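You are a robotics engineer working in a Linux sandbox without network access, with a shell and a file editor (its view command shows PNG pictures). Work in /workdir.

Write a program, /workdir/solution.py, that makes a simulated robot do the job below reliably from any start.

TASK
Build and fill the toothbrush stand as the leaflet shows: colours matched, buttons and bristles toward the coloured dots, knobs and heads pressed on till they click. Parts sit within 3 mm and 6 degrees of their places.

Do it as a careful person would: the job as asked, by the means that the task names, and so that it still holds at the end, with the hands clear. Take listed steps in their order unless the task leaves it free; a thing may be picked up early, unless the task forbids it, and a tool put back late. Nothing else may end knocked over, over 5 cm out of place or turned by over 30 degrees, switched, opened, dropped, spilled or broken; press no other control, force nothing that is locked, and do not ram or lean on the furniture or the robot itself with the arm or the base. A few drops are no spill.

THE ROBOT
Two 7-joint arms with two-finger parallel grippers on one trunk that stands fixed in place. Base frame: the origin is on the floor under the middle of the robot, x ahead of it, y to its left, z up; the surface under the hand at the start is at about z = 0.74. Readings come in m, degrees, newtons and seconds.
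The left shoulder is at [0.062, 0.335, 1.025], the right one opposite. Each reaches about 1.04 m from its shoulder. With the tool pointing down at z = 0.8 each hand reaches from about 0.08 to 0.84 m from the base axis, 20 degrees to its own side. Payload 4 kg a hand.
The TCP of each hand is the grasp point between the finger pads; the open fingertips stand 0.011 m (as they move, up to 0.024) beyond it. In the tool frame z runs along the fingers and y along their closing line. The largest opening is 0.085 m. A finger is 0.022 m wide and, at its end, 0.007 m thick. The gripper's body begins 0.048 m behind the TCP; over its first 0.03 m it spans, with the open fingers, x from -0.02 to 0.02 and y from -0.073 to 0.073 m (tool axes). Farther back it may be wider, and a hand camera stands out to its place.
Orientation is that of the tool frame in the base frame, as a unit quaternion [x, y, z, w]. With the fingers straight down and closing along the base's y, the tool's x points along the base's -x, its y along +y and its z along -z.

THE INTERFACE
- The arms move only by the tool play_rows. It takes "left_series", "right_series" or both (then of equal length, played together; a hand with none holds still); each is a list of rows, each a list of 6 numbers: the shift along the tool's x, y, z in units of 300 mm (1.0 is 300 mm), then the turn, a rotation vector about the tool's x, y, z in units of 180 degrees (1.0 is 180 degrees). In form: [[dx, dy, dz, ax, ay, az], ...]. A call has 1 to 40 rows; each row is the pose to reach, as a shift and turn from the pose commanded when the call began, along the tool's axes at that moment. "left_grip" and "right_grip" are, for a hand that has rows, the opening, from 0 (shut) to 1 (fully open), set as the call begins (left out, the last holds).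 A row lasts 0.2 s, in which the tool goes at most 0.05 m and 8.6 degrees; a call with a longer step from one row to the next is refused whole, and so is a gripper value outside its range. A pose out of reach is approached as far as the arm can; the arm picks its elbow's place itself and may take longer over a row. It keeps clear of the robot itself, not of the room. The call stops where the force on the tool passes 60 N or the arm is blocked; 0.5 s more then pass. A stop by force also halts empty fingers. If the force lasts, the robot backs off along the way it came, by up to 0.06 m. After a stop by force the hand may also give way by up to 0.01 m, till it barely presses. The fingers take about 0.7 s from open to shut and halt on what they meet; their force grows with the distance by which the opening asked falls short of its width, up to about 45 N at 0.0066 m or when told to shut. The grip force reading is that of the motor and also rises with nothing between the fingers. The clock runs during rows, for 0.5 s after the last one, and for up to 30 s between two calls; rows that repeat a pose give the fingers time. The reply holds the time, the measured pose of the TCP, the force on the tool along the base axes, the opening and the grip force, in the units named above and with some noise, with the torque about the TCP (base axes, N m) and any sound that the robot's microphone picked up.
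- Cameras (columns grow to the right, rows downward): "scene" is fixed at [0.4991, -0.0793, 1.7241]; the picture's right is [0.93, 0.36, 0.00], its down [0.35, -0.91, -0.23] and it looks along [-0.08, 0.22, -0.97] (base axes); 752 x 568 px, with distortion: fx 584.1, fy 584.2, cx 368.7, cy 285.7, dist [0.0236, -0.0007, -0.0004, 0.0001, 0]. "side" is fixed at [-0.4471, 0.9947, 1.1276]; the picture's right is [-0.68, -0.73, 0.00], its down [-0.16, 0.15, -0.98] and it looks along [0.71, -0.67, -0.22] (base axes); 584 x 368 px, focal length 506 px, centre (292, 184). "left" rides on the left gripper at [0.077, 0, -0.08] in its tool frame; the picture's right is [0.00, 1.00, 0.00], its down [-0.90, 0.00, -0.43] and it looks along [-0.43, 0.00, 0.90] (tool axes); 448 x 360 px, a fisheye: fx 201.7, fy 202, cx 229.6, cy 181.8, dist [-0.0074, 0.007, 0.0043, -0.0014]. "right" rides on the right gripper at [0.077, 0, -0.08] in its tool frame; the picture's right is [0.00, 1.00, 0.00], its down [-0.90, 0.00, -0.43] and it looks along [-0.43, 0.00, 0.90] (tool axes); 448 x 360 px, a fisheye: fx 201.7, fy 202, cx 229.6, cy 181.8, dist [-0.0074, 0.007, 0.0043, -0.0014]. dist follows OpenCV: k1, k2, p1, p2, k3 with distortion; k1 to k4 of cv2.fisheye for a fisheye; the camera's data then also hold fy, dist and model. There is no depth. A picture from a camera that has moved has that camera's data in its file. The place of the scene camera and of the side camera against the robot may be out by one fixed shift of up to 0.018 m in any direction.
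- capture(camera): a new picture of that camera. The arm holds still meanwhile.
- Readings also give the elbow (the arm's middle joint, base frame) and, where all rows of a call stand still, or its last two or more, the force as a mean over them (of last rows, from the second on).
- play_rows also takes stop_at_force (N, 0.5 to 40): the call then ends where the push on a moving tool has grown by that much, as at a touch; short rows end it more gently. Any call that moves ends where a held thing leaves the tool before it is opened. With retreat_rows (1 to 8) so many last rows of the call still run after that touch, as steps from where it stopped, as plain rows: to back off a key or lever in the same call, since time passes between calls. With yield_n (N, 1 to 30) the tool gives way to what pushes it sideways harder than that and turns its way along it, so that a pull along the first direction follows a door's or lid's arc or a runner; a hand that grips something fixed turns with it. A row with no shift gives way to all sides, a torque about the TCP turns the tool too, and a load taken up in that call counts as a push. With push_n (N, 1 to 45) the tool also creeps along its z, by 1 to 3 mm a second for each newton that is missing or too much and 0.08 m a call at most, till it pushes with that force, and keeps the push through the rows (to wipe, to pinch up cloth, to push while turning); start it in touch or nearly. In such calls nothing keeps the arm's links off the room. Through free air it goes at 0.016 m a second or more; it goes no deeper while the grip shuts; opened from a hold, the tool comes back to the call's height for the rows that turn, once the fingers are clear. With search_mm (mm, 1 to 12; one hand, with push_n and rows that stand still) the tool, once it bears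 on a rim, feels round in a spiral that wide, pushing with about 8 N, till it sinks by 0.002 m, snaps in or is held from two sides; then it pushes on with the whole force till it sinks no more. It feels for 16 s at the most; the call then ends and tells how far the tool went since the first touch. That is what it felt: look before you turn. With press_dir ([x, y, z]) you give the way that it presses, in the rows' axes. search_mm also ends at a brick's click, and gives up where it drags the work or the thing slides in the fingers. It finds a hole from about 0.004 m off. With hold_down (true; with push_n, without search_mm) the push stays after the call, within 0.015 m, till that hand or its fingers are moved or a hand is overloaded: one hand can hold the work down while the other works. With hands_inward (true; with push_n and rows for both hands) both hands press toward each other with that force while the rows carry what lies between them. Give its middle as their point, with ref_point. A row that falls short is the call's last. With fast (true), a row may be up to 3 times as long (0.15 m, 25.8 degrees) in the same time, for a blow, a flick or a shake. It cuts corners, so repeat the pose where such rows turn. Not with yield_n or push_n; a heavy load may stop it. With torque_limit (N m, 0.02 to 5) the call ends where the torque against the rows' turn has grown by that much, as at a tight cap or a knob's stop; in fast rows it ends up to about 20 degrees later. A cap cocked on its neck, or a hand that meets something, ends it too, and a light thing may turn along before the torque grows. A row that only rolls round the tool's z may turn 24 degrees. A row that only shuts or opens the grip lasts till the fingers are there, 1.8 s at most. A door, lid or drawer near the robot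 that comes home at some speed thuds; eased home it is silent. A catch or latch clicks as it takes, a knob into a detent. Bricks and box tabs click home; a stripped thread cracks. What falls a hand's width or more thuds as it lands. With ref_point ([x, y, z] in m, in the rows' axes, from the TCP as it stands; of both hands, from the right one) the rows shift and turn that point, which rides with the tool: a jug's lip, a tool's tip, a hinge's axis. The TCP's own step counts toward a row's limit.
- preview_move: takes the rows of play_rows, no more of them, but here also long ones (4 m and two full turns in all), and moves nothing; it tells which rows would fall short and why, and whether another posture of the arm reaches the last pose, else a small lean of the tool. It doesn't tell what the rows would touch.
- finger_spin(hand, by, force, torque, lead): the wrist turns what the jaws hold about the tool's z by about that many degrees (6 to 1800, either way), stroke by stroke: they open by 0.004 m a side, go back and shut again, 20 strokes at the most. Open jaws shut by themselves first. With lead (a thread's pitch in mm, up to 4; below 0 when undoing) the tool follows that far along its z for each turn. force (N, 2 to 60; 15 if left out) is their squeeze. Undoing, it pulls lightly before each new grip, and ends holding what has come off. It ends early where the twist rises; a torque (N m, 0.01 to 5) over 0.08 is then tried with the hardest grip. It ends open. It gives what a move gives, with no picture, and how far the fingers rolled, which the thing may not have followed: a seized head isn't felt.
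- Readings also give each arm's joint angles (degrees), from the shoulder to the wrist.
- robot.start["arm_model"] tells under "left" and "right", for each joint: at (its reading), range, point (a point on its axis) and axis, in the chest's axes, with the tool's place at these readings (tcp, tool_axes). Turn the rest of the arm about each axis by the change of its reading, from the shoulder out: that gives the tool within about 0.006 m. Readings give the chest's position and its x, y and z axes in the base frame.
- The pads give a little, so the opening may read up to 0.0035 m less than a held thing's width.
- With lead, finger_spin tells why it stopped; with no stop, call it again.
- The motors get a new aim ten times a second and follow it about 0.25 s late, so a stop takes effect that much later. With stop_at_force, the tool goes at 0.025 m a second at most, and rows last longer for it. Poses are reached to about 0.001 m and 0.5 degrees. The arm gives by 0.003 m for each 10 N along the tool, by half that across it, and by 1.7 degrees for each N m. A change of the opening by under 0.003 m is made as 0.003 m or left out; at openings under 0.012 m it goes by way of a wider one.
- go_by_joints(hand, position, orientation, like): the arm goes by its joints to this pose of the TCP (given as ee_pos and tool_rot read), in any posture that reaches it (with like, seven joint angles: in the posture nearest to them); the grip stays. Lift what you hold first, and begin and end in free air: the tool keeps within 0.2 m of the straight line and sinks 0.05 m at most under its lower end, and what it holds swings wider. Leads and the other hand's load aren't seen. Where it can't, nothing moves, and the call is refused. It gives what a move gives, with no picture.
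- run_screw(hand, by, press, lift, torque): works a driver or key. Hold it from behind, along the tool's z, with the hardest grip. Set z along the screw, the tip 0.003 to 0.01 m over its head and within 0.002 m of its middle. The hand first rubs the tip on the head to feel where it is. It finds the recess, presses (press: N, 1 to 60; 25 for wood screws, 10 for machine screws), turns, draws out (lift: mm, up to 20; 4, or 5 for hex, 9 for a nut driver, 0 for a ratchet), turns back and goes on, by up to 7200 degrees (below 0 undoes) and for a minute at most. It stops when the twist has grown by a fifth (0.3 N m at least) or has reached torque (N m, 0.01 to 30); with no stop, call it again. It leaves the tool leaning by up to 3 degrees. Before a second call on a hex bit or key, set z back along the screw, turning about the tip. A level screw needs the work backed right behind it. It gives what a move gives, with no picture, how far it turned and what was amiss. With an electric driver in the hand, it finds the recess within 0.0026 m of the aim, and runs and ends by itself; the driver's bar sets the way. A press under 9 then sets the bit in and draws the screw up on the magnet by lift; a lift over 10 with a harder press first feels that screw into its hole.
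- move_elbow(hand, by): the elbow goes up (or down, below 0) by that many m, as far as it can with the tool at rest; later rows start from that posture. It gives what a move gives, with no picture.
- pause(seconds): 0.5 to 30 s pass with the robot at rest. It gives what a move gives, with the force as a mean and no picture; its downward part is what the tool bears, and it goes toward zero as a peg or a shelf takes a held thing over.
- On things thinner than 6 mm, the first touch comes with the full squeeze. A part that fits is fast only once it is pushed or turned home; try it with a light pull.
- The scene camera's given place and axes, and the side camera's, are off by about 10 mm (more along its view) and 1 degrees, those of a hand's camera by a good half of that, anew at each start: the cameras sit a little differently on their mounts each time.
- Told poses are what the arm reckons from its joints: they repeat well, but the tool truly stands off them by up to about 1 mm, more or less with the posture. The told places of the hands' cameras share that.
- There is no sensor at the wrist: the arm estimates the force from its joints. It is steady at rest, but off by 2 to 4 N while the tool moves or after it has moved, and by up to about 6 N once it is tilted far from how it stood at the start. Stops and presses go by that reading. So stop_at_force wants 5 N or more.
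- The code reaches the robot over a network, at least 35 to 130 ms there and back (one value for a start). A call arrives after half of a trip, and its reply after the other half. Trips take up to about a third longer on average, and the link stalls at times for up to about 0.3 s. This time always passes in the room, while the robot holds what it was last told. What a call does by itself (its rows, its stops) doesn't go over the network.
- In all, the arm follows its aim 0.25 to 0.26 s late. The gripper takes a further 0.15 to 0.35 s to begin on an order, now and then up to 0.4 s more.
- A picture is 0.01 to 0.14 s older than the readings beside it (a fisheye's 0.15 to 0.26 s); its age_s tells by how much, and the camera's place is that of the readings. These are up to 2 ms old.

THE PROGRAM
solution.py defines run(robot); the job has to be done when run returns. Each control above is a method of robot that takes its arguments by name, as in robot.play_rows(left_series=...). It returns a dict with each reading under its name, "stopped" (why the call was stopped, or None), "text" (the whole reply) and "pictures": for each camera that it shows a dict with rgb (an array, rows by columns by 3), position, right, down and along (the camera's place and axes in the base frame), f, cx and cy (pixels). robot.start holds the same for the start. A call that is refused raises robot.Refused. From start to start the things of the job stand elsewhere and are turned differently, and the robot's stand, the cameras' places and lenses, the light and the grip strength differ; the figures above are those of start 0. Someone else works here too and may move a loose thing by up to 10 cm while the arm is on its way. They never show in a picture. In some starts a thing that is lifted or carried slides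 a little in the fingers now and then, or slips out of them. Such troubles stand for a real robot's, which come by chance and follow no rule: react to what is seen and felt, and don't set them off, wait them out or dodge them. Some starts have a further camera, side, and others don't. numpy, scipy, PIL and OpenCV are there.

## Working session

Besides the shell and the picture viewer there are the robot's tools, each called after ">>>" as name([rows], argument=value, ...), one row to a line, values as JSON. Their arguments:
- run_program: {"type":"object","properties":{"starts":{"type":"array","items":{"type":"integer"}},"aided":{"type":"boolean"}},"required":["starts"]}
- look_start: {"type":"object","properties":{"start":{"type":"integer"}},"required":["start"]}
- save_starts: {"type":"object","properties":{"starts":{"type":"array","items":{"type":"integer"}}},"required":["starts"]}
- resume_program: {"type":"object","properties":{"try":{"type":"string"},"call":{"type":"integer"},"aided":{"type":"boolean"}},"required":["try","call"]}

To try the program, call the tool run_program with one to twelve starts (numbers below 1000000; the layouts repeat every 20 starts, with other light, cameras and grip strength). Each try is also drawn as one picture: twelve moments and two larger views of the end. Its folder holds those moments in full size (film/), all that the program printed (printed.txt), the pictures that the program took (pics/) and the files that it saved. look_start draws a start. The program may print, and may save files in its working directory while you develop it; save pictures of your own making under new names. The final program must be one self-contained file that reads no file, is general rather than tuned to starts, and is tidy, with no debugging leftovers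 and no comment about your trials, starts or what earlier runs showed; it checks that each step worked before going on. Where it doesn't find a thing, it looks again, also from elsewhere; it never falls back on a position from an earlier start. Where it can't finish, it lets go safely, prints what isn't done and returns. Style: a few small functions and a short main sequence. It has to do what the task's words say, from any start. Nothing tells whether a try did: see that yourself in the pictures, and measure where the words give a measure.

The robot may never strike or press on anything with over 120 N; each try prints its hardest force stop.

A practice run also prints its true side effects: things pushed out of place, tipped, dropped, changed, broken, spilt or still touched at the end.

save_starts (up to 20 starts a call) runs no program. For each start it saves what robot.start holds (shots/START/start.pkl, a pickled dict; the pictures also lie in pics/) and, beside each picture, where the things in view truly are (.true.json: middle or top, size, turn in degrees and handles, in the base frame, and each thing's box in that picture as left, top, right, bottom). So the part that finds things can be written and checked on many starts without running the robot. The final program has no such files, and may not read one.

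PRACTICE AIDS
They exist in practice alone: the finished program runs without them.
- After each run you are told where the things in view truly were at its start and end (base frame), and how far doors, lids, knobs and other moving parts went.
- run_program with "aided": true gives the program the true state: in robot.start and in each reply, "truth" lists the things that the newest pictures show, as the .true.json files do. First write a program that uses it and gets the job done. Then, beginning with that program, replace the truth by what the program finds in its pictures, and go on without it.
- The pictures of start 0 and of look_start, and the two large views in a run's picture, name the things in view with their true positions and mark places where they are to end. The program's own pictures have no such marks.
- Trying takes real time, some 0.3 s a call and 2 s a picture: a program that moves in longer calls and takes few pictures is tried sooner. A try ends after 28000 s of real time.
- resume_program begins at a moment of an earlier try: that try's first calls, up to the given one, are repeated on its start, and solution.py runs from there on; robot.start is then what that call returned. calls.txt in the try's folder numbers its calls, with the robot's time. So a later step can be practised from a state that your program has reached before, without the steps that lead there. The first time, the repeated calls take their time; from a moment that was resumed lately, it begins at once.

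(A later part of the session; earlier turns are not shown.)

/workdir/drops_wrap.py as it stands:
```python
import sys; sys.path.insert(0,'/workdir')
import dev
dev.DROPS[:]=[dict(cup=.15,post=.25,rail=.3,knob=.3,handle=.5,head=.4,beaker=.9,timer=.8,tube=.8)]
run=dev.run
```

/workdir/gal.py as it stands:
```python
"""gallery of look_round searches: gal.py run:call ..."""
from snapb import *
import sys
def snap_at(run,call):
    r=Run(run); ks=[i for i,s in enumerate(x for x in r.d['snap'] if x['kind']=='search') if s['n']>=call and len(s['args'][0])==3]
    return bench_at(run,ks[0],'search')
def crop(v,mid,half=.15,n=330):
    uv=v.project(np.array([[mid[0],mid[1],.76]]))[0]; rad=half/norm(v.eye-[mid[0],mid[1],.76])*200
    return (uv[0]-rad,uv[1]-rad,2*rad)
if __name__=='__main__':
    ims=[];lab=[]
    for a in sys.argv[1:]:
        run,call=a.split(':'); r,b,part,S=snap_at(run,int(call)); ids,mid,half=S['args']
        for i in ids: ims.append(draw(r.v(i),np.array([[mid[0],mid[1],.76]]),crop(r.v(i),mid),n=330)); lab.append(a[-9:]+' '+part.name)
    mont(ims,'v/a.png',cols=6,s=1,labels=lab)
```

```bash
cd /workdir; python build.py; cp drops_wrap.py solution.py; cat src/b_view.py src/c_base.py
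```

```text
# ------------------------------------------------------------------ pictures

class View:
    """A hand camera's picture, with the pose of the camera and of the fingers."""

    def __init__(self, picture, mount, gains, hand, opening):
        self.rgb = picture["rgb"].astype(np.float32) * gains.astype(np.float32)
        axes = np.array([picture[k] for k in ("right", "down", "along")]).T
        self.told = rigid(picture["position"], Rotation.from_matrix(axes))
        self.focal = np.array([picture["f"], picture["fy"]], np.float32)
        self.centre = np.array([picture["cx"], picture["cy"]], np.float32)
        self.dist = np.array([*picture["dist"][::-1], 1], np.float32)
        self.hand, self.maps = hand, {}
        self.remount(mount)
        rows, columns = np.indices(self.rgb.shape[:2])
        self.free = (rows > 3) & (np.hypot(columns - picture["cx"], rows - picture["cy"]) < 1.04 * picture["f"])
        boxes = [itertools.product((x0, x1), side * np.linspace(y0, y1, 4), np.linspace(z0, z1, 4))
                 for side in (-1, 1) for x0, x1, y0, y1, z0, z1 in hand_boxes(opening)[:4]]
        self.free = self.free_of([apply(hand, np.array(list(box)) * MM) for box in boxes])

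    def remount(self, mount):
        """Correct the camera's told pose by a shift and a turn in its own axes."""
        pose = nudged(self.told, mount, self.told)
        self.eye, self.axes = spot_of(pose), pose[:3, :3]

    def project(self, points):
        q = (points - self.eye.astype(points.dtype)) @ self.axes.astype(points.dtype)
        off = np.hypot(q[..., 0], q[..., 1]) + 1e-9
        angle = np.arctan2(off, q[..., 2])
        return q[..., :2] * (angle * np.polyval(self.dist, angle * angle) / off)[..., None] * self.focal + self.centre

    def free_of(self, bodies):
        """The mask of the usable pixels that none of the bodies covers; each is given by points on it."""
        free = self.free.astype(np.uint8)
        for points in bodies:
            cv2.fillConvexPoly(free, cv2.convexHull(self.project(points).round().astype(np.int32)), 0)
        return free

    def shows(self, pixels, bodies=()):
        free = self.free_of(bodies) if bodies else self.free
        return sample(free, pixels.reshape(len(pixels), -1, 2), cv2.INTER_NEAREST).reshape(pixels.shape[:-1])

    def map(self, name):
        """How strongly each pixel has a colour, or is on an edge. For white, pale and pink only differences count."""
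        if name not in self.maps:
            smooth = cv2.GaussianBlur(self.rgb, (0, 0), 0.6) + 4
            hue, saturation, _ = cv2.split(cv2.cvtColor(smooth, cv2.COLOR_RGB2HSV))
            if name == "white":
                self.maps[name] = 2.2 * np.log(np.maximum(smooth.min(2), 45)) - 3 * np.maximum(saturation, 0.12)
            elif name == "pale":
                self.maps[name] = np.maximum(self.map("white"), np.percentile(self.map("white")[self.free > 0], 60))
            elif name == "pink":
                self.maps[name] = 5 * np.log(np.minimum(smooth[..., 0], 1.1 * smooth[..., 2]) / smooth[..., 1])
            elif name == "edge":
                slope = norm(np.gradient(np.log(smooth[..., 1] + 30)), axis=0)
                self.maps[name] = 1.5 * cv2.GaussianBlur(np.tanh(14 * slope), (0, 0), 0.7)
            else:
                middle, width, least = HUES[name]
                self.maps[name] = (np.clip(3 * (1 - abs(wrap(hue - middle)) / width), 0, 1)
                                   * np.clip(2 * saturation / least - 1, 0, 1))
        return self.maps[name]


def sample(image, pixels, how=cv2.INTER_LINEAR):
    return cv2.remap(image, pixels.astype(np.float32), None, how, borderMode=cv2.BORDER_REPLICATE)


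def white_balance(picture):
    """Channel gains that make the table grey."""
    pixels = picture["rgb"][20:200, 100:350].reshape(-1, 3).astype(float)
    grey = np.median(pixels[(np.ptp(pixels, axis=1) < 0.25 * pixels.max(1)) & (pixels.max(1) > 40)], axis=0)
    return grey.mean() / grey


def hand_boxes(opening):
    """The bulk of one half of the hand as boxes (x0, x1, y0, y1, z0, z1), in mm in the tool's frame."""
    gap = opening / MM / 2
    tip = np.interp(gap, [10, 19, 27.5, 35, 42.5], [24, 23, 20.5, 16.5, 11])
    wide = min(gap + 38, 74)
    return np.array([[-11, 11, gap, gap + 9, -13, tip], [-11, 11, gap, gap + 20, -13, -2], [-14, 14, gap, wide, -50, -12],
                     [-20, 20, 0, wide, -83, -48], [0, 101, 0, 25, -115, -78], [-56, 79, 0, 46, -330, -83]])


# Rough search. A probe is a colour, a point that has it and a point nearby that has not, in mm.

def contrast(view, probes, poses, round_=False):
    """How well the probes fit at each pose, and what share of them the picture shows.

    Those of a round thing are first turned until their x axis points away from the camera.
    """
    spots, axes = poses[:, :3, 3].astype(np.float32), poses[:, :3, :3].transpose(0, 2, 1).astype(np.float32)
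    if round_:
        axes[:, 1] = unit(np.cross(axes[:, 2], spots - view.eye))
        axes[:, 0] = np.cross(axes[:, 1], axes[:, 2])
    score, seen = 0, 0
    for colour in sorted({probe[0] for probe in probes}):
        pairs = np.array([probe[1:] for probe in probes if probe[0] == colour], np.float32) * MM
        inner, outer = (view.project(spots[:, None] + pairs[:, k] @ axes) for k in (0, 1))
        shown = view.shows(inner) & view.shows(outer)
        step = sample(view.map(colour), inner) - sample(view.map(colour), outer)
        score, seen = score + (np.clip(step, -0.5, 1) * shown).sum(1), seen + shown.sum(1)
    return score / len(probes), seen / len(probes)


def rate(views, probes, spots, stance=STANDING, round_=True):
    """The probes' mean fit over the pictures that show them, for a thing that has this stance at each spot."""
    if not len(spots):
        return np.zeros(0)
    poses = stance + np.pad(spots[..., None], ((0, 0), (0, 1), (3, 0)))
    score, seen = np.hstack([np.sum([contrast(view, probes, chunk, round_) for view in views], 0) for chunk in chunks(poses)])
    return score / (np.maximum(seen, 0.8) + 0.1 * (len(views) - 1))


def peaks(spots, scores, count, apart):
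    """The indices of the best spots, best first."""
    scores, found = scores.copy(), []
    for _ in range(count):
        found.append(scores.argmax())
        scores[norm(spots - spots[found[-1]], axis=1) < apart] = -1
    return found


def best_poses(views, probes, spots, stances=(STANDING,), round_=True):
    """Up to four poses at which the probes fit well, the best first."""
    if not len(spots):
        return []
    scores = np.array([rate(views, probes, spots, stance, round_) for stance in stances])
    return [upright(spots[k]) @ stances[scores[:, k].argmax()] for k in peaks(spots, scores.max(0), 4, 0.007)
            if scores[:, k].max() > max(0.27, 0.7 * scores.max())]


def disc_probes(colour, inner, outer, height, count=8):
    return [(colour, (inner * np.cos(a), inner * np.sin(a), height), (outer * np.cos(a), outer * np.sin(a), height))
            for a in np.arange(count) * 2 * np.pi / count]


def rod_probes(colour, inner, outer, *heights):
    return [(colour, (0, side * inner, h), (0, side * outer, h)) for h in heights for side in (-1, 1)]


def end_probes(colour, inner, outer, height):
    """Probes across the far rim of a top or, with radii below zero, the near rim of a foot."""
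    return [(colour, (x * inner, y * inner, height), (x * outer, y * outer, height))
            for x, y in ((0.8, -0.6), (1, 0), (0.8, 0.6))]


# Fine fit. An outline is an array of rows (point, tangent), in mm.

def ring(radius, height, middle=(0, 0), facing=0, span=360, count=24):
    a = np.radians(facing + span * ((np.arange(count) + 0.5) / count - 0.5))
    c, s = np.cos(a), np.sin(a)
    return np.column_stack([middle[0] + radius * c, middle[1] + radius * s, height + 0 * a, -s, c, 0 * a])


def arc(eye, radius, height, count=8):
    """The half of a ring toward the eye or, with a radius below zero, away from it."""
    return ring(radius, height, facing=bearing(eye), span=140, count=count)


def badge(x, height, radius, facing=0, span=360, count=10):
    """A ring that stands upright across the x axis."""
    return ring(radius, x, (0, height), facing, span, count)[:, [2, 0, 1, 5, 3, 4]]


def line(start, end, count=8):
    start, end = np.array(start, float), np.array(end, float)
    share = np.linspace(0.12, 0.88, count)[:, None]
    return np.hstack([start + share * (end - start), np.tile(unit(end - start), (count, 1))])


def rectangle(half_x, half_y, height, count=6):
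    corners = [(x * half_x, y * half_y, height) for x, y in ((1, 1), (-1, 1), (-1, -1), (1, -1))]
    return np.vstack([line(corners[k - 1], corners[k], count) for k in range(4)])


def flanks(eye, *profile):
    """The two sides of a round shaft with this profile of (radius, height) pairs, as seen from eye."""
    rows = []
    for low, high in zip(profile, profile[1:]):
        spread = np.degrees(np.arccos(min(1, low[0] / np.hypot(*eye[:2]))))
        for side in (upright(yaw=bearing(eye) + a) for a in (-spread, spread)):
            rows.append(line(*(apply(side, np.array([r, 0, h])) for r, h in (low, high)), 4))
    return np.vstack(rows)


def posed(outline, pose):
    return apply(pose, outline[:, :3] * MM), outline[:, 3:] @ pose[:3, :3].T


def find_edges(view, points, tangents, reach):
    """For each point the nearest strong edge across the tangent: its pixel, normal, weight and visibility."""
    pixels = view.project(points)
    normals = unit(view.project(points + 1e-4 * tangents) - pixels) @ [[0, 1], [-1, 0]]
    steps = np.arange(-reach - 1, reach + 1.01, 0.25)
    profile = sample(view.rgb, pixels[:, None] + steps[:, None] * normals[:, None], cv2.INTER_CUBIC)
    slope = norm(profile[:, 6:] - profile[:, :-6], axis=2) / (profile.mean((1, 2))[:, None] + 40)
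    before, here, after = slope[:, :-2], slope[:, 1:-1], slope[:, 2:]
    steps = steps[4:-4]
    merit = here * (here >= before) * (here >= after) * np.exp(-0.5 * (steps / reach) ** 2)
    best = np.arange(len(points)), merit.argmax(1)
    shift = steps[best[1]] + 0.125 * (before[best] - after[best]) / (before[best] - 2 * here[best] + after[best] - 1e-9)
    weights = np.clip(merit[best] / 0.15 - 0.3, 0, 1)
    return pixels + np.clip(shift, -reach, reach)[:, None] * normals, normals, weights, view.shows(pixels)


def fit_edges(views, model, guess, spread, reaches=(3, 2, 1.5)):
    """Move a model onto the pictures' edges. model(view, x) gives points and tangents.

    spread tells how far each parameter may be from its guess. Returns the parameters and the
    share of the visible outline that then lies on an edge.
    """
    guess, spread = np.array(guess, float), np.array(spread, float)
    x = guess

    def misses(x):
        return np.concatenate([((v.project(model(v, x)[0]) - pixels) * normals).sum(1)
                               for v, (pixels, normals, _, _) in zip(views, found)])

    def residuals(x, scale):
        robust = scale * np.arctan(misses(x) * weights * shown / scale)
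        return np.r_[robust, 0.4 * (x - guess) / spread]

    for reach in reaches:
        found = [find_edges(v, *model(v, x), reach) for v in views]
        weights, shown = (np.concatenate([f[k] for f in found]) for k in (2, 3))
        x = least_squares(residuals, x, x_scale=spread, max_nfev=8, args=(0.35 * reach,)).x
    return x, ((abs(misses(x)) < 0.9) * weights * shown).sum() / max(shown.sum(), 0.4 * len(shown))


def fit_pose(views, outline, guess, spread, pivot=None, reaches=(3, 2, 1.5)):
    """Fit the pose of outline(eye); spread is in mm and degrees, in the axes of the pivot."""
    pivot = guess if pivot is None else pivot
    lines = {view: outline(apply(inv(guess), view.eye) / MM) for view in views}
    x, support = fit_edges(views, lambda view, x: posed(lines[view], nudged(guess, x, pivot)), np.zeros(6),
                           np.multiply(spread, [MM, MM, MM, 1, 1, 1]), reaches)
    return nudged(guess, x, pivot), support


def agreement(view, outline, poses):
    """How well an outline lies on a picture's edges at each of these poses."""
    points, tangents = (rows @ poses[:, :3, :3].transpose(0, 2, 1) for rows in (outline[:, :3] * MM, outline[:, 3:]))
    pixels = view.project(points + poses[:, None, :3, 3])
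    normals = unit(view.project(points + poses[:, None, :3, 3] + 1e-4 * tangents) - pixels) @ [[0, 1], [-1, 0]]
    inner, outer = (sample(view.rgb, pixels + side * normals) for side in (-0.8, 0.8))
    return (np.tanh(6 * norm(inner - outer, axis=2) / ((inner + outer).mean(2) + 80)) * view.shows(pixels)).mean(1)


# ------------------------------------------------------------------ the base and the leaflet
# The base's frame, in mm: origin in the middle of its top, x toward the back, y along it.

BASE_HEIGHT = 0.018
STATIONS = (-78, -26, 26, 78)
POST_SITES = (128, -128)
FRONT_X, DOT_X, BACK_X = -30.6, 8, 36
FRONT_POCKETS = {"beaker": (85, 26.25), "timer": (-80, 15.9), "tube": (0, 15.1)}
BASE_TOP = grid([0, 0, 0], (66, 148), 10) * MM
DOTS = np.array([[DOT_X, y, 0, 0, 0, 0] for y in STATIONS])
BASE_MARKS = np.vstack([ring(5.6, 0.9, (DOT_X, y), count=16) for y in STATIONS]
                       + [ring(radius, 0, (FRONT_X, y)) for y, radius in FRONT_POCKETS.values()]
                       + [rectangle(66.5, 149, 0, 10) + [0.6, 0, 0, 0, 0, 0]]
                       + [ring(19.9, 0, (BACK_X, y)) for y in STATIONS])


def row_pose(dots):
    """A pose in the middle of a row of dots, with its y along them and toward the left."""
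    along = np.linalg.svd(dots - dots.mean(0))[2][0]
    return upright(dots.mean(0), wrap(bearing(along) - 90, 180))


def dot_rows(view, middle, half, step):
    """What may be the row of four dots in the wood, as one picture shows it; the likeliest first."""
    def misfit(row):
        dots = spots[row]
        ideal = apply(row_pose(dots), np.outer(STATIONS, [0, MM, 0]))
        return norm(dots - ideal, axis=1).max() + 0.012 * (1 - scores[row].min())

    spots = grid([*middle[:2], TABLE + BASE_HEIGHT], half, step)
    scores = rate([view], disc_probes("wood", 9, 0, 0, 6) + disc_probes("wood", 18, 2, 0, 6), spots)
    holes = sorted(peaks(spots, scores, 14, 0.02), key=lambda k: spots[k, 1])
    rows = sorted(map(list, itertools.combinations(holes, 4)), key=misfit)
    return [spots[row] for row in rows[:4] if misfit(row) < 0.013]


def base_in(view, middle):
    """The base's rough pose, where a picture shows its dots and its edges round that spot; else None."""
    for dots in dot_rows(view, middle, (0.25, 0.35), 0.003):
        base = row_pose(dots) @ upright([-DOT_X * MM, 0, 0])
        if fit_pose([view], lambda eye: BASE_MARKS, base, (3, 3, 4, 0.5, 0.5, 2))[1] > 0.5:
            return base
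    return None


def read_stations(views, base):
    """Each colour's place along the base."""
    dots = apply(base, DOTS[:, :3] * MM)
    scores = {colour: rate(views, disc_probes(colour, 2, 9, 0), dots) for colour in COLOURS}
    order = max(itertools.permutations(COLOURS), key=lambda order: sum(scores[c][k] for k, c in enumerate(order)))
    return dict(zip(order, STATIONS))


def calibrate(views, base):
    """Solve the camera's mount and the base's pose from several pictures of the bare base; None if they disagree."""
    def model(view, x, outline):
        view.remount(x[:6])
        return posed(outline, upright(x[6:9], x[9]))

    def misses(x):
        return np.ravel([view.project(model(view, x, DOTS)[0]) - pixels for view, pixels in seen])

    seen = [(view, view.project(dots)) for view in views for dots in dot_rows(view, spot_of(base), (0.07, 0.12), 0.001)[:1]]
    if len(seen) < 4:
        return None
    guess = np.r_[np.zeros(6), spot_of(base), yaw_of(base)]
    spread = np.array([0.005] * 3 + [0.6] * 3 + [0.01, 0.01, 0.005, 2])
    x = least_squares(lambda x: np.r_[misses(x), (x - guess) / spread], guess, loss="soft_l1", x_scale=spread).x
    x, support = fit_edges([view for view, _ in seen], lambda view, x: model(view, x, BASE_MARKS), x, spread)
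    for view in views:
        view.remount(x[:6])
    return (x[:6], upright(x[6:9], x[9])) if support > 0.5 else None


def on_leaflet(share, y):
    """The point of the leaning leaflet at that share of its height, in mm from the middle of its foot."""
    return 159 * share, y, 6 + 256 * share


def find_leaflet(views, base):
    """The pose of the leaflet's foot, or None where none stands behind the base."""
    probes = [("white", on_leaflet(0.05, y), (-16, y, 0)) for y in np.linspace(-190, 190, 6)]
    probes += [("white", on_leaflet(share, 198 * side), on_leaflet(share, 226 * side))
               for share in (0.1, 0.3, 0.5, 0.7) for side in (-1, 1)]
    spots = grid([*spot_of(base)[:2] + [0.27, 0], TABLE], (0.15, 0.35), 0.01)
    poses = best_poses(views, probes, spots, [upright(yaw=yaw) for yaw in range(-40, 41, 4)], False)
    edges = np.vstack([line(on_leaflet(0, -210), on_leaflet(0, 210), 16)]
                      + [line(on_leaflet(0, y), on_leaflet(0.7, y)) for y in (-210, 210)])
    return fit_pose(views, lambda eye: edges, poses[0], (8, 8, 1, 1, 2, 3), reaches=(6, 3))[0] if poses else None
```

>>> run_program(starts=[90,91,92,93], aided=true)

```text
start 90: the program ran to its end; ended at 4077 s after 2311 calls; force stops 0; side effects: tb handle1 on the floor; picture: runs/038_start90/film.png
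truly, at the start (base frame, m): square post middle [0.455, -0.209, 0.796], turned -90.0 degrees; square post middle [0.455, -0.271, 0.796], turned -90.0 degrees; brush rail middle [0.314, 0.093, 0.745], turned -92.0 degrees; blue drip cup middle [0.646, 0.345, 0.751], turned 151.0 degrees; blue toothbrush handle middle [0.55, 0.263, 0.824], turned -78.0 degrees; green drip cup middle [0.387, 0.206, 0.751], turned 157.0 degrees; green toothbrush handle middle [0.55, 0.379, 0.824], turned -115.0 degrees; red drip cup middle [0.62, 0.002, 0.751], turned 103.0 degrees; red toothbrush handle middle [0.55, 0.205, 0.824], turned -60.0 degrees; purple drip cup middle [0.582, -0.129, 0.751], turned 101.0 degrees; purple toothbrush handle middle [0.55, 0.321, 0.824], turned -98.0 degrees; rinsing beaker middle [0.303, 0.383, 0.776], turned -4.0 degrees; mint toothpaste middle [0.636, -0.233, 0.795], turned -39.0 degrees; sand timer middle [0.491, -0.466, 0.78], turned 11.0 degrees; post knob middle [0.366, -0.392, 0.75], turned -13.0 degrees; post knob middle [0.378, -0.309, 0.75], turned -11.0 degrees
truly, at the end (base frame, m): square post middle [0.503, 0.127, 0.8], turned 90.0 degrees; square post middle [0.504, -0.129, 0.8], turned 180.0 degrees; brush rail middle [0.504, -0.001, 0.835], turned -90.0 degrees; blue drip cup middle [0.503, 0.077, 0.759], turned 151.0 degrees; blue toothbrush handle middle [0.504, 0.076, 0.831], turned -90.0 degrees; green drip cup middle [0.503, 0.026, 0.759], turned -134.0 degrees; green toothbrush handle middle [0.269, 0.765, 0.013], turned 46.0 degrees; red drip cup middle [0.504, -0.027, 0.759], turned 104.0 degrees; red toothbrush handle middle [0.504, -0.027, 0.831], turned -90.0 degrees; purple drip cup middle [0.504, -0.078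, 0.759], turned 145.0 degrees; purple toothbrush handle middle [0.504, -0.078, 0.831], turned -90.0 degrees; rinsing beaker middle [0.437, 0.084, 0.784], turned 90.0 degrees; mint toothpaste middle [0.437, -0.001, 0.803], turned -86.0 degrees; sand timer middle [0.437, -0.081, 0.788], turned -110.0 degrees; post knob middle [0.504, -0.129, 0.851], turned -13.0 degrees; post knob middle [0.503, 0.127, 0.851], turned -86.0 degrees
cpu 348 clock 4077 placed 18 | red cup@99:it is not between the | green cup@148:DROP [380 263 758]/180 [379 264 740]/0 | post@267:DROP [411 -193 749]/90 [411 -194 750]/90 something is in the fi setdown [322 -200 740]/0 [455 -285 743]/0 None [453 -284 745]/0 [455 -285 742]/0 None [454 -285 739]/0 [455 -279 743]/0 [456 -278 736]/0 [454 -284 743]/0 [454 -285 745]/0 it is not between the the fingers missed it [455 -284 744]/0 [454 -285 744]/0 the fingers missed it | green handle@726:DROP None it is not  | blue handle@829:DROP [511 279 752]/90 [511 279 753]/90 setdown [492 493 751]/90 [492 493 752]/90 it slipped out of the [318 248 753]/90 slid setdown [319 -444 740]/0 [319 -444 741]/0 | purple handle@1020:DROP [557 300 779]/90 slid setdown [320 -444 740]/0 [320 -444 741]/0 None | green handle@1181:it is not  FAILED green handle | red head@1210:DROP [580 -161 748]/90 setdown [337 -338 747]/90 [337 -338 748]/90 setdown [320 -442 741]/0 [320 -442 742]/0 | blue head@1369:DROP [581 -58 747]/90 [581 -58 748]/90 [580 -58 745]/90 [580 -58 746]/90 setdown [318 241 741]/0 [319 240 741]/0 | purple head@1514:DROP [531 -251 758]/90 [530 -251 757]/90 slid setdown [340 -333 747]/90 [339 -334 748]/90 setdown [320 -443 741]/0 [320 -443 742]/0 | beaker@1678:DROP [296 394 765]/90 setdown [345 345 764]/90 [346 345 764]/90 slid setdown [319 440 740]/0 | timer@1836:DROP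 [436 -567 754]/90 [436 -568 755]/90 setdown [320 -439 739]/0 [320 -439 740]/0 | tube@1940:DROP [291 -17 756]/90 [291 -17 757]/90 setdown [453 -440 757]/90 [453 -4

start 91: the program ran to its end; ended at 5543 s after 4286 calls; force stops 0; side effects: none; picture: runs/038_start91/film.png
truly, at the start (base frame, m): square post middle [0.455, -0.209, 0.796], turned -90.0 degrees; square post middle [0.455, -0.271, 0.796], turned -90.0 degrees; brush rail middle [0.344, -0.028, 0.745], turned -93.0 degrees; blue drip cup middle [0.325, 0.228, 0.751], turned 21.0 degrees; blue toothbrush handle middle [0.55, 0.263, 0.824], turned -78.0 degrees; green drip cup middle [0.46, 0.222, 0.751], turned 109.0 degrees; green toothbrush handle middle [0.55, 0.379, 0.824], turned -115.0 degrees; red drip cup middle [0.468, 0.369, 0.751], turned -88.0 degrees; red toothbrush handle middle [0.55, 0.205, 0.824], turned -60.0 degrees; purple drip cup middle [0.362, 0.373, 0.751], turned 89.0 degrees; purple toothbrush handle middle [0.55, 0.321, 0.824], turned -98.0 degrees; rinsing beaker middle [0.656, 0.325, 0.776], turned 149.0 degrees; mint toothpaste middle [0.345, -0.242, 0.795], turned -82.0 degrees; sand timer middle [0.639, -0.449, 0.78], turned 82.0 degrees; post knob middle [0.33, -0.348, 0.75], turned 7.0 degrees; post knob middle [0.621, -0.273, 0.75], turned 50.0 degrees
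truly, at the end (base frame, m): square post middle [0.503, 0.128, 0.8], turned -1.0 degrees; square post middle [0.5, -0.128, 0.8], turned 179.0 degrees; brush rail middle [0.502, 0.001, 0.835], turned -91.0 degrees; blue drip cup middle [0.503, 0.079, 0.759], turned -24.0 degrees; blue toothbrush handle middle [0.503, 0.08, 0.831], turned -91.0 degrees; green drip cup middle [0.502, 0.026, 0.759], turned 138.0 degrees; green toothbrush handle middle [0.502, 0.025, 0.831], turned -91.0 degrees; red drip cup middle [0.501, -0.025, 0.759], turned -90.0 degrees; red toothbrush handle middle [0.502, -0.025, 0.831], turned -91.0 degrees; purple drip cup middle [0.501, -0.077, 0.759], turned 149.0 degrees; purple toothbrush handle middle [0.5, -0.076, 0.831], turned -91.0 degrees; rinsing beaker middle [0.435, 0.086, 0.784], turned 127.0 degrees; mint toothpaste middle [0.436, 0.001, 0.803], turned -92.0 degrees; sand timer middle [0.434, -0.079, 0.788], turned 110.0 degrees; post knob middle [0.402, -0.205, 0.753], turned -107.0 degrees; post knob middle [0.503, 0.128, 0.851], turned 49.0 degrees
cpu 210 clock 5543 placed 19 | post@216:it slipped out of the [485 -179 739]/0 [484 -179 738]/0 | knob@334:it slipped out of the [407 -204 743]/0 16pecks it does not go in setdown slid 16pecks it does not go in setdown 16pecks it does not go in setdown 16pecks it does not go in setdown 16pecks it does not go in setdown 16pecks it does not go in setdown 16pecks it does not go in setdown 16pecks it does not go in setdown 16pecks it does not go in setdown FAILED knob | green handle@3281:DROP None [367 484 755]/90 [367 486 752]/90 slid setdown [320 440 739]/0 it slipped out of the [316 432 750]/90 [315 433 752]/90 something is in the fi | blue handle@3475:DROP [551 263 743]/0 [551 263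 744]/0 | green handle@3571:something is in the fi something is in the fi setdown [321 319 739]/0 [321 319 740]/0 | purple head@3772:DROP [612 -316 750]/90 [612 -316 749]/90 something is in the fi it slipped out of the [325 -541 749]/90 [324 -543 747]/90 setdown [323 -440 740]/0 [322 -439 741]/0 | beaker@3944:DROP [633 302 762]/90 [633 301 762]/90 setdown [344 346 762]/90 [343 345 763]/90 setdown [321 440 738]/0 [321 440 739]/0 it slipped out of the [231 362 768]/180 [232 365 768]/180 setdown [346 464 762]/90 [346 464 764]/90 setdown [341 349 763]/90 setdown [322 439 738]/0 [321 440 739]/0 8pecks

start 92: the program ran to its end; ended at 3957 s after 2113 calls; force stops 0; side effects: tb timer on the floor; picture: runs/038_start92/film.png
truly, at the start (base frame, m): square post middle [0.455, -0.209, 0.796], turned -90.0 degrees; square post middle [0.455, -0.271, 0.796], turned -90.0 degrees; brush rail middle [0.284, -0.04, 0.745], turned 95.0 degrees; blue drip cup middle [0.632, 0.13, 0.751], turned -101.0 degrees; blue toothbrush handle middle [0.55, 0.263, 0.824], turned -78.0 degrees; green drip cup middle [0.77, 0.36, 0.751], turned -162.0 degrees; green toothbrush handle middle [0.55, 0.379, 0.824], turned -115.0 degrees; red drip cup middle [0.344, 0.217, 0.751], turned 16.0 degrees; red toothbrush handle middle [0.55, 0.205, 0.824], turned -60.0 degrees; purple drip cup middle [0.604, 0.046, 0.751], turned 26.0 degrees; purple toothbrush handle middle [0.55, 0.321, 0.824], turned -98.0 degrees; rinsing beaker middle [0.467, 0.338, 0.776], turned 47.0 degrees; mint toothpaste middle [0.609, -0.209, 0.795], turned 93.0 degrees; sand timer middle [0.376, -0.184, 0.78], turned -2.0 degrees; post knob middle [0.415, -0.412, 0.75], turned 26.0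 degrees; post knob middle [0.351, -0.259, 0.75], turned -16.0 degrees
truly, at the end (base frame, m): square post middle [0.504, 0.128, 0.8], turned 179.0 degrees; square post middle [0.504, -0.128, 0.8], turned -180.0 degrees; brush rail middle [0.504, 0.0, 0.835], turned 90.0 degrees; blue drip cup middle [0.503, 0.079, 0.759], turned -101.0 degrees; blue toothbrush handle middle [0.504, 0.079, 0.831], turned -90.0 degrees; green drip cup middle [0.504, 0.025, 0.759], turned 123.0 degrees; green toothbrush handle middle [0.504, 0.025, 0.831], turned -89.0 degrees; red drip cup middle [0.504, -0.026, 0.759], turned 16.0 degrees; red toothbrush handle middle [0.503, -0.025, 0.831], turned -90.0 degrees; purple drip cup middle [0.503, -0.079, 0.759], turned 26.0 degrees; purple toothbrush handle middle [0.579, 0.334, 0.832], turned -25.0 degrees; rinsing beaker middle [0.437, 0.084, 0.784], turned -121.0 degrees; mint toothpaste middle [0.437, -0.001, 0.803], turned -86.0 degrees; sand timer middle [0.672, -0.691, 0.015], turned 135.0 degrees; post knob middle [0.504, -0.128, 0.851], turned 26.0 degrees; post knob middle [0.504, 0.128, 0.851], turned 120.0 degrees
cpu 630 clock 3957 placed 16 | red handle@331:DROP [573 192 753]/90 [573 192 754]/90 slid setdown [360 341 752]/90 slid setdown [365 334 752]/90 setdown [367 337 752]/90 setdown [368 335 752]/90 [367 335 752]/90 | blue handle@557:DROP None [684 -78 752]/90 [686 -80 754]/90 [686 -80 753]/90 setdown [366 -375 751]/90 [366 -375 752]/90 slid setdown [320 -442 739]/0 [319 -442 739]/0 | purple handle@783:DROP None [550 321 761]/90 [548 319 760]/90 None [552 330 759]/90 [550 320 761]/90 None it is not  | red handle@962:slid setdown [320 442 740]/0 [319 442 740]/0 [550 321 761]/90 None [552 328 760]/90 [549 319 760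]/90 None [548 320 757]/90 | purple handle@1164:it is not  FAILED purple handle | red head@1184:DROP [482 -228 745]/90 [487 -227 747]/90 DROP [616 -206 737]/0 [615 -206 740]/0 | tube@1270:setdown | red head@1288:DROP None nopush [482 -227 747]/90 [487 -227 746]/90 | green head@1352:DROP [526 -281 745]/90 [528 -280 744]/90 nopush [530 -280 746]/90 [529 -280 743]/90 nopush [529 -280 747]/90 [529 -279 743]/90 nopush [531 -283 748]/90 [529 -280 744]/90 nopush [524 -274 747]/0 [528 -280 745]/90 nopush [482 -278 741]/0 [484 -224 746]/90 nopush [482 -277 742]/0 [484 -224 746]/90 nopush [485 -224 746]/90 [484 -224 746]/90 nopush [484 -224 744]/90 [483 -224 747]/90 nopush None [484 -224 746]/90 the fingers missed it [530 -279 746]/90 setdown [457 -459 745]/90 [457 -460 746]/90 setdown [353 -235 747]/90 [353 -235 749]/90 setdown [321 443 741]/0 FAILED red head | beaker@1832:DROP [427 352 764]/90 [427 351 764]/90

start 93: the program ran to its end; ended at 960 s after 449 calls; force stops 0; side effects: none; picture: runs/038_start93/film.png
truly, at the start (base frame, m): square post middle [0.405, -0.159, 0.796], turned -90.0 degrees; square post middle [0.405, -0.221, 0.796], turned -90.0 degrees; brush rail middle [0.243, 0.007, 0.745], turned -85.0 degrees; blue drip cup middle [0.653, 0.237, 0.751], turned -101.0 degrees; blue toothbrush handle middle [0.5, 0.313, 0.824], turned -78.0 degrees; green drip cup middle [0.38, 0.318, 0.751], turned 120.0 degrees; green toothbrush handle middle [0.5, 0.429, 0.824], turned -115.0 degrees; red drip cup middle [0.374, 0.417, 0.751], turned -133.0 degrees; red toothbrush handle middle [0.5, 0.255, 0.824], turned -60.0 degrees; purple drip cup middle [0.247, 0.426, 0.751], turned -45.0 degrees; purple toothbrush handle middle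 [0.5, 0.371, 0.824], turned -98.0 degrees; rinsing beaker middle [0.56, 0.533, 0.776], turned 51.0 degrees; mint toothpaste middle [0.463, -0.343, 0.795], turned -3.0 degrees; sand timer middle [0.485, -0.397, 0.78], turned -173.0 degrees; post knob middle [0.57, -0.274, 0.75], turned -125.0 degrees; post knob middle [0.539, 0.088, 0.75], turned 10.0 degrees
truly, at the end (base frame, m): square post middle [0.459, -0.201, 0.751], turned 85.0 degrees; square post middle [0.454, -0.078, 0.8], turned -180.0 degrees; brush rail middle [0.243, 0.007, 0.745], turned -85.0 degrees; blue drip cup middle [0.454, 0.129, 0.759], turned -101.0 degrees; blue toothbrush handle middle [0.5, 0.313, 0.824], turned -78.0 degrees; green drip cup middle [0.453, 0.077, 0.759], turned 165.0 degrees; green toothbrush handle middle [0.5, 0.429, 0.824], turned -115.0 degrees; red drip cup middle [0.453, 0.024, 0.759], turned -132.0 degrees; red toothbrush handle middle [0.5, 0.255, 0.824], turned -60.0 degrees; purple drip cup middle [0.454, -0.029, 0.759], turned 0.0 degrees; purple toothbrush handle middle [0.5, 0.371, 0.824], turned -98.0 degrees; rinsing beaker middle [0.56, 0.533, 0.776], turned 51.0 degrees; mint toothpaste middle [0.463, -0.343, 0.795], turned -3.0 degrees; sand timer middle [0.485, -0.397, 0.78], turned -173.0 degrees; post knob middle [0.57, -0.274, 0.75], turned -125.0 degrees; post knob middle [0.539, 0.088, 0.75], turned 10.0 degrees
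cpu 303 clock 960 placed 5 | post@195:DROP [462 -150 749]/90 [462 -150 750]/90 nopush [462 -150 749]/90 [462 -150 750]/90 nopush [463 -150 748]/90 [462 -149 749]/90 nopush [462 -150 748]/90 [462 -150 749]/90 nopush [463 -150 749]/90 [462 -150 749]/90 nopush [463 -150 749]/90 [462 -150 750]/90 nopush [463 -150 750]/90 [462 -150 750]/90 nopush [462 -150 748]/90 [462 -150 749]/90 nopush [463 -150 750]/90 [462 -149 750]/90 FAILED post
```

```bash
cd /workdir; cat lg; cat shw.py; ./lg runs/038_start91 330 375 all | cut -c1-200 | head -120
```

```text
#!/bin/bash
# lg RUN FROM TO [all]
awk -v a=$2 -v b=$3 '$1>=a && $1<=b' runs/$1/log.txt | if [ -z "$4" ]; then grep -v '^ *[0-9]* *[0-9]*     [lr] play  ' | grep -v 'fit locate'; else cat; fi | sed 's/  */ /g' | cut -c1-210
"""shw.py RUN x y z half view... : crops round a spot"""
from gal import *
r=Run(sys.argv[1]); c=np.array([float(a) for a in sys.argv[2:5]])*1e-3; half=float(sys.argv[5])*1e-3; ims=[]
for i in sys.argv[6:]:
    v=r.v(int(i)); ims.append(draw(v,c[None],crop(v,c,half),n=250))
mont(ims,'v/a.png',cols=6,s=1,labels=sys.argv[6:])awk: fatal: cannot open file `runs/runs/038_start91/log.txt' for reading: No such file or directory
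```

```bash
cd /workdir; ./lg 038_start91 330 400 | cut -c1-190 | head -120
```

```text
 330 553 r play {'stop_at_force': 7} [ 333.1 -348.3 771.6] F [-0.5 -1.3 0. ] w43.7 g0 q3467 [ 16. 131. 26. 23.] 
 330 553 gap 0.2
 332 554 view 67 right
 332 554 fit take knob.outline [67] sup 0.70 d [ 0.4 -0.2 -0. ] [ 0. -0. -0.] -> [ 331. -348.5 740.5] -0.0
 333 555 r play {'right_grip': 0.0} [ 333.2 -348.2 771.9] F [-0.4 -1.2 0.3] w25.6 g38 q3467 [ 16. 131. 26. 23.] 
 334 558 TROUBLE in put it slipped out of the fingers
 336 561 r play {'right_grip': 1.0} [ 451.9 -194.9 1060.1] F [ 0.4 -1.4 1.1] w85.2 g0 q3467 [ 20. 80. 88. -10.] 
 340 568 view 68 right
 343 573 view 69 right
 346 579 view 70 right
 346 579 fit fallen knob.fallen_outline [68, 69, 70] sup 0.78 d [ 2.1 -1.7 -4.8] [-0. 4.9 8.6] -> [ 399.1 -206.8 752.6] -174.9
 346 579 fit fallen knob.fallen_outline [68, 69, 70] sup 0.73 d [ 2.8 2.8 -3.2] [ 0.4 2.2 -0.4] -> [ 413.2 -204.2 750.7] 179.0
 346 579 fit fallen knob.fallen_outline [68, 69, 70] sup 0.69 d [-3.7 1.8 -1.7] [ 0. -3.4 6.2] -> [ 419.1 -202.4 754.5] 11.0
 346 579 fit fallen knob.fallen_outline [68, 69, 70] sup 0.78 d [ 2.3 -1.7 -4.8] [-0. 4.6 9.3] -> [ 399.1 -206.6 752.6] -165.4
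 346 579 fit fallen knob.fallen_outline [68, 69, 70] sup 0.54 d [-0.5 0.2 -1.1] [ 1.2 -4.2 -1. ] -> [ 408.4 -204.2 754. ] -179.1
 346 579 fit standing knob.body [68, 69, 70] sup 0.68 d [-0.5 2.1 3.1] [-0. 0. 0.] -> [ 407.5 -204.6 743.1] 0.0
 346 579 fit standing knob.body [70, 68, 69] sup 0.71 d [-0.6 -5.7 3.5] [-0. 0. -0.] -> [ 407.4 -204.4 743.5] -0.0
 346 579 fit standing knob.body [69, 68, 70] sup 0.45 d [-5. -1.3 -0.3] [ 0. -0. -0.] -> [ 411. -204. 739.7] -0.0
 346 579 fit standing knob.body [70, 68, 69] sup 0.69 d [ 7.1 -2.1 2.9] [ 0. 0. -0.] -> [ 407.1 -204.8 742.9] -0.0
 346 579 search knob [ 407.4 -204.4 743.5][-0. 0. -0.]
 348 592 r go_b [ 379.7 -399.9 1099.7] F [-0.3 0.1 0.5] w85.2 g0 q3467 [ 9. 95. 83. 123.] 
 350 593 r play {'right_grip': 1.0} [ 379.7 -399.9 1099.7] F [-0.4 0.1 0.6] w85.2 g0 q3467 [ 9. 95. 83. 123.] 
 354 601 view 71 right
 357 606 view 72 right
 360 611 view 73 right
 360 611 fit fallen knob.fallen_outline [68, 69, 70, 71, 72, 73] sup 0.78 d [-0.9 -1.8 -5.1] [ 0. -2.3 3.8] -> [ 398. -207.4 754.1] -162.5
 360 611 fit fallen knob.fallen_outline [68, 69, 70, 71, 72, 73] sup 0.55 d [-0.2 -0.5 -1.4] [ 0. -3.8 6.6] -> [ 409. -212. 757.6] -87.6
 360 611 fit fallen knob.fallen_outline [68, 69, 70, 71, 72, 73] sup 0.66 d [ 2.4 2.7 -3.9] [ 0.5 4. -1. ] -> [ 413.3 -205. 750.3] 178.4
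 360 611 fit fallen knob.fallen_outline [68, 69, 70, 71, 72, 73] sup 0.61 d [ 1.5 -0.6 0. ] [-0. -9.4 2.1] -> [ 408.9 -209.6 751.2] 99.1
 360 611 fit fallen knob.fallen_outline [68, 69, 70, 71, 72, 73] sup 0.76 d [ 0.3 2. -4.7] [-0. 0.7 3.4] -> [ 416.8 -203.2 751.1] -163.3
 360 611 fit fallen knob.fallen_outline [68, 69, 70, 71, 72, 73] sup 0.60 d [ 3.7 1. -3.9] [-0. -6.6 7.4] -> [ 407.3 -197.6 747. ] -86.9
 360 611 fit fallen knob.fallen_outline [68, 69, 70, 71, 72, 73] sup 0.53 d [3.3 1.5 1.1] [ 1. -10.8 -4.6] -> [ 397.7 -203.8 765.5] 178.0
 360 611 fit fallen knob.fallen_outline [68, 69, 70, 71, 72, 73] sup 0.51 d [-2.3 1.4 -1.3] [-0. 5.8 0.4] -> [ 407.5 -193.4 761.7] 99.5
 360 611 fit standing knob.body [71, 72, 73] sup 0.64 d [-1.1 -2.3 4. ] [ 0. -0. -0.] -> [ 408.4 -204.7 744. ] -0.0
 360 611 fit standing knob.body [71, 70, 73] sup 0.51 d [ 0.7 3.8 -0.7] [-0. -0. 0.] -> [ 410.2 -206.6 739.2] 0.0
 360 611 fit standing knob.body [68, 72, 69] sup 0.72 d [ 5.7 -2. 3.4] [-0. 0. -0.] -> [ 407.1 -204.4 743.4] -0.0
 360 611 search knob [ 407.1 -204.4 743.4][-0. 0. -0.]
 360 611 PRINT knob: it slipped out of the fingers
 361 613 r play {'right_grip': 1.0} [ 363.8 -179.1 940.2] F [0.6 0. 1.1] w85.2 g0 q3467 [-35. 114. 54. 112.] 
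 363 617 r go_b [ 379.6 -400.4 1099.7] F [ 0.4 -0.7 0.8] w85.2 g0 q3467 [ -7. 94. 84. 122.] 
 363 617 plan knob right grip [-15. 8.] key -15 8 turn 0 tilt 0 > False
 365 622 r play {'right_grip': 0.518} [ 408.9 -205.4 899.6] F [ 2. -0.7 1.5] w44.4 g0 q3467 [-23. 106. 57. 141.] 
 367 623 view 74 right
 367 623 fit standing knob.body [74] sup 0.73 d [ 2.3 3.3 -0. ] [ 0. -0. 0.] -> [ 409.4 -205.1 743.4] 0.0
 367 623 fit standing knob.body [74] sup 0.64 d [ 0.2 -1.9 0. ] [ 0. -0. -0.] -> [ 407.3 -202.3 743.4] -0.0
 367 623 fit standing knob.body [74] sup 0.64 d [-2.6 -0.5 -0. ] [-0. 0. -0.] -> [ 410.5 -204.9 743.4] -0.0
 367 623 fit standing knob.body [74] sup 0.47 d [ 4.7 -1.3 0. ] [ 0. 0. -0.] -> [ 405.8 -205.7 743.4] -0.0
 367 623 fit standing knob.body [74] sup 0.67 d [ 1.6 -1. 0. ] [ 0. -0. -0.] -> [ 408.7 -205.4 743.4] -0.0
 367 623 plan knob left grip [180. -8.] key -180 -8 turn 60 tilt 0 > False
 369 627 r go_b [ 379.9 -400.5 1100. ] F [ 0.3 -0.5 -0.1] w44.4 g0 q3467 [ -5. 94. 84. 122.] 
 371 633 l play {'left_grip': 0.518} [ 414.3 -205.4 900.9] F [-0.4 0. -0.8] w44.4 g0 q3467 [ 11. 41. 88. -49.] 
 373 634 view 75 left
 373 634 fit standing knob.body [75] sup 0.74 d [1.9 1.7 0. ] [-0. -0. -0.] -> [ 409.3 -205.4 743.4] -0.0
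 373 634 fit standing knob.body [75] sup 0.69 d [-1.8 -4.1 0. ] [-0. -0. 0.] -> [ 409.6 -205.3 743.4] 0.0
 373 634 fit standing knob.body [75] sup 0.49 d [-2.4 2.8 0. ] [-0. -0. 0.] -> [ 411.1 -208.3 743.4] 0.0
 373 634 fit standing knob.body [75] sup 0.38 d [-0.1 -0.9 -0. ] [ 0. -0. -0.] -> [ 403.3 -202. 743.4] -0.0
 373 634 fit standing knob.body [75] sup 0.74 d [-0. -0.3 0. ] [-0. -0. 0.] -> [ 409.4 -205.4 743.4] 0.0
 373 634 plan knob left grip [180. -8.] key -180 -8 turn 60 tilt 0 > False
 375 637 l play {'left_grip': 0.518} [ 414.3 -205.4 900.9] F [-0.5 0. -0.8] w44.4 g0 q3467 [ 11. 41. 88. -49.] 
 377 641 l play {'stop_at_force': 7} [ 413.3 -206.1 838.1] F [1. 0.8 0.6] w44.4 g0 q3467 [ 10. 47. 79. -48.] 
 378 644 l play {'stop_at_force': 7} [ 413.1 -206. 774.8] F [ 0.7 0.4 -0.2] w44.4 g0 q3467 [ 10. 50. 72. -47.] 
 378 644 gap 0.6
 380 646 view 76 left
 380 646 fit take knob.outline [76] sup 0.69 d [-2.3 -0.4 0. ] [ 0. 0. -0.] -> [ 407.1 -205.8 743.4] -0.0
 381 647 l play {'left_grip': 0.0} [ 413.4 -206.1 775.4] F [1.1 0.5 0.4] w25.6 g39 q3467 [ 10. 50. 72. -46.] 
 384 651 view 77 left
 384 651 fit seen_in_hand knob.outline [77] sup 0.27 d [-0.4 0. -0.9] [-0. -0.1 -0. ] -> [ 504.3 -128.4 895.7] 59.9
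 384 651 fit seen_in_hand knob.outline [77] sup 0.65 d [-0.7 0.7 -1.2] [-0. -0.3 -0. ] -> [ 504.7 -129.1 896. ] 59.9
 384 651 inhand [-0.8 0.7 -1.1] [-0. -0.3 -0. ]
 384 651 fit follow_base marks.<lambda> [77] sup 0.82 d [ 1.2 -0.2 0.1] [-0. 0. 0.3] -> [468.5 0.2 758.1] 0.2
 386 654 l play {'stop_at_force': 7} [ 509.2 -122.2 887.8] F [1. 0. 0.8] w25.6 g39 q3467 [ 22. 57. 74. -90.] ['stopped in row 5 (left hand): TOUCH']
 386 654 gap 21.0
 387 655 l play {'stop_at_force': 40} [ 508.6 -121.6 887.5] F [ 1.6 -1.8 10.6] w25.6 g38 q3467 [ 22. 57. 74. -89.] 
 388 656 l play {'stop_at_force': 40} [ 508.4 -121.4 887.5] F [ 2. -1.3 16.9] w25.6 g38 q3467 [ 22. 58. 73. -89.] 
 389 656 l play {'stop_at_force': 40} [ 508.4 -121.3 887.5] F [ 3.2 -0.3 20.9] w25.6 g38 q3467 [ 22. 58. 73. -89.] 
 390 658 l play {'stop_at_force': 40} [ 508.8 -121.3 887.6] F [ 1.1 -1.1 0.4] w25.6 g39 q3467 [ 22. 57. 74. -90.] 
 392 660 l play {'stop_at_force': 7} [ 508. -121.2 887.3] F [0.3 0.2 0.2] w25.6 g38 q3467 [ 21. 57. 74. -90.] ['stopped in row 5 (left hand): TOUCH']
 392 660 gap 20.5
 393 661 l play {'stop_at_force': 40} [ 508. -120.3 887.5] F [ 1.1 -0.4 10.5] w25.6 g39 q3467 [ 21. 58. 74. -89.] 
 394 662 l play {'stop_at_force': 40} [ 507.9 -120.1 887.5] F [ 1.9 -0.7 15.7] w25.6 g39 q3467 [ 21. 58. 73. -89.] 
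 395 662 l play {'stop_at_force': 40} [ 507.7 -120. 887.5] F [ 3.1 -0.8 21.1] w25.6 g39 q3467 [ 21. 58. 73. -89.] 
 396 664 l play {'stop_at_force': 40} [ 508.3 -120.3 887.5] F [0.3 0.3 0.4] w25.6 g39 q3467 [ 21. 57. 74. -89.] 
 398 666 l play {'stop_at_force': 7} [ 506.9 -121.8 887.7] F [ 0.5 -0.3 -0.9] w25.6 g39 q3467 [ 21. 57. 74. -90.] ['stopped in row 5 (left hand): TOUCH']
 398 666 gap 20.9
 399 667 l play {'stop_at_force': 40} [ 506.5 -121.5 887.7] F [0.6 0.6 9.4] w25.6 g39 q3467 [ 21. 58. 73. -90.] 
 400 668 l play {'stop_at_force': 40} [ 506.5 -121.3 887.7] F [ 0.5 0.1 14.2] w25.6 g39 q3467 [ 21. 58. 73. -90.] 
```

```bash
cd /workdir; python shw.py 038_start91 405 -205 752 30 68 69 70 71 72 73 74 75 76 67 64 65
```

```text
(no output)
```

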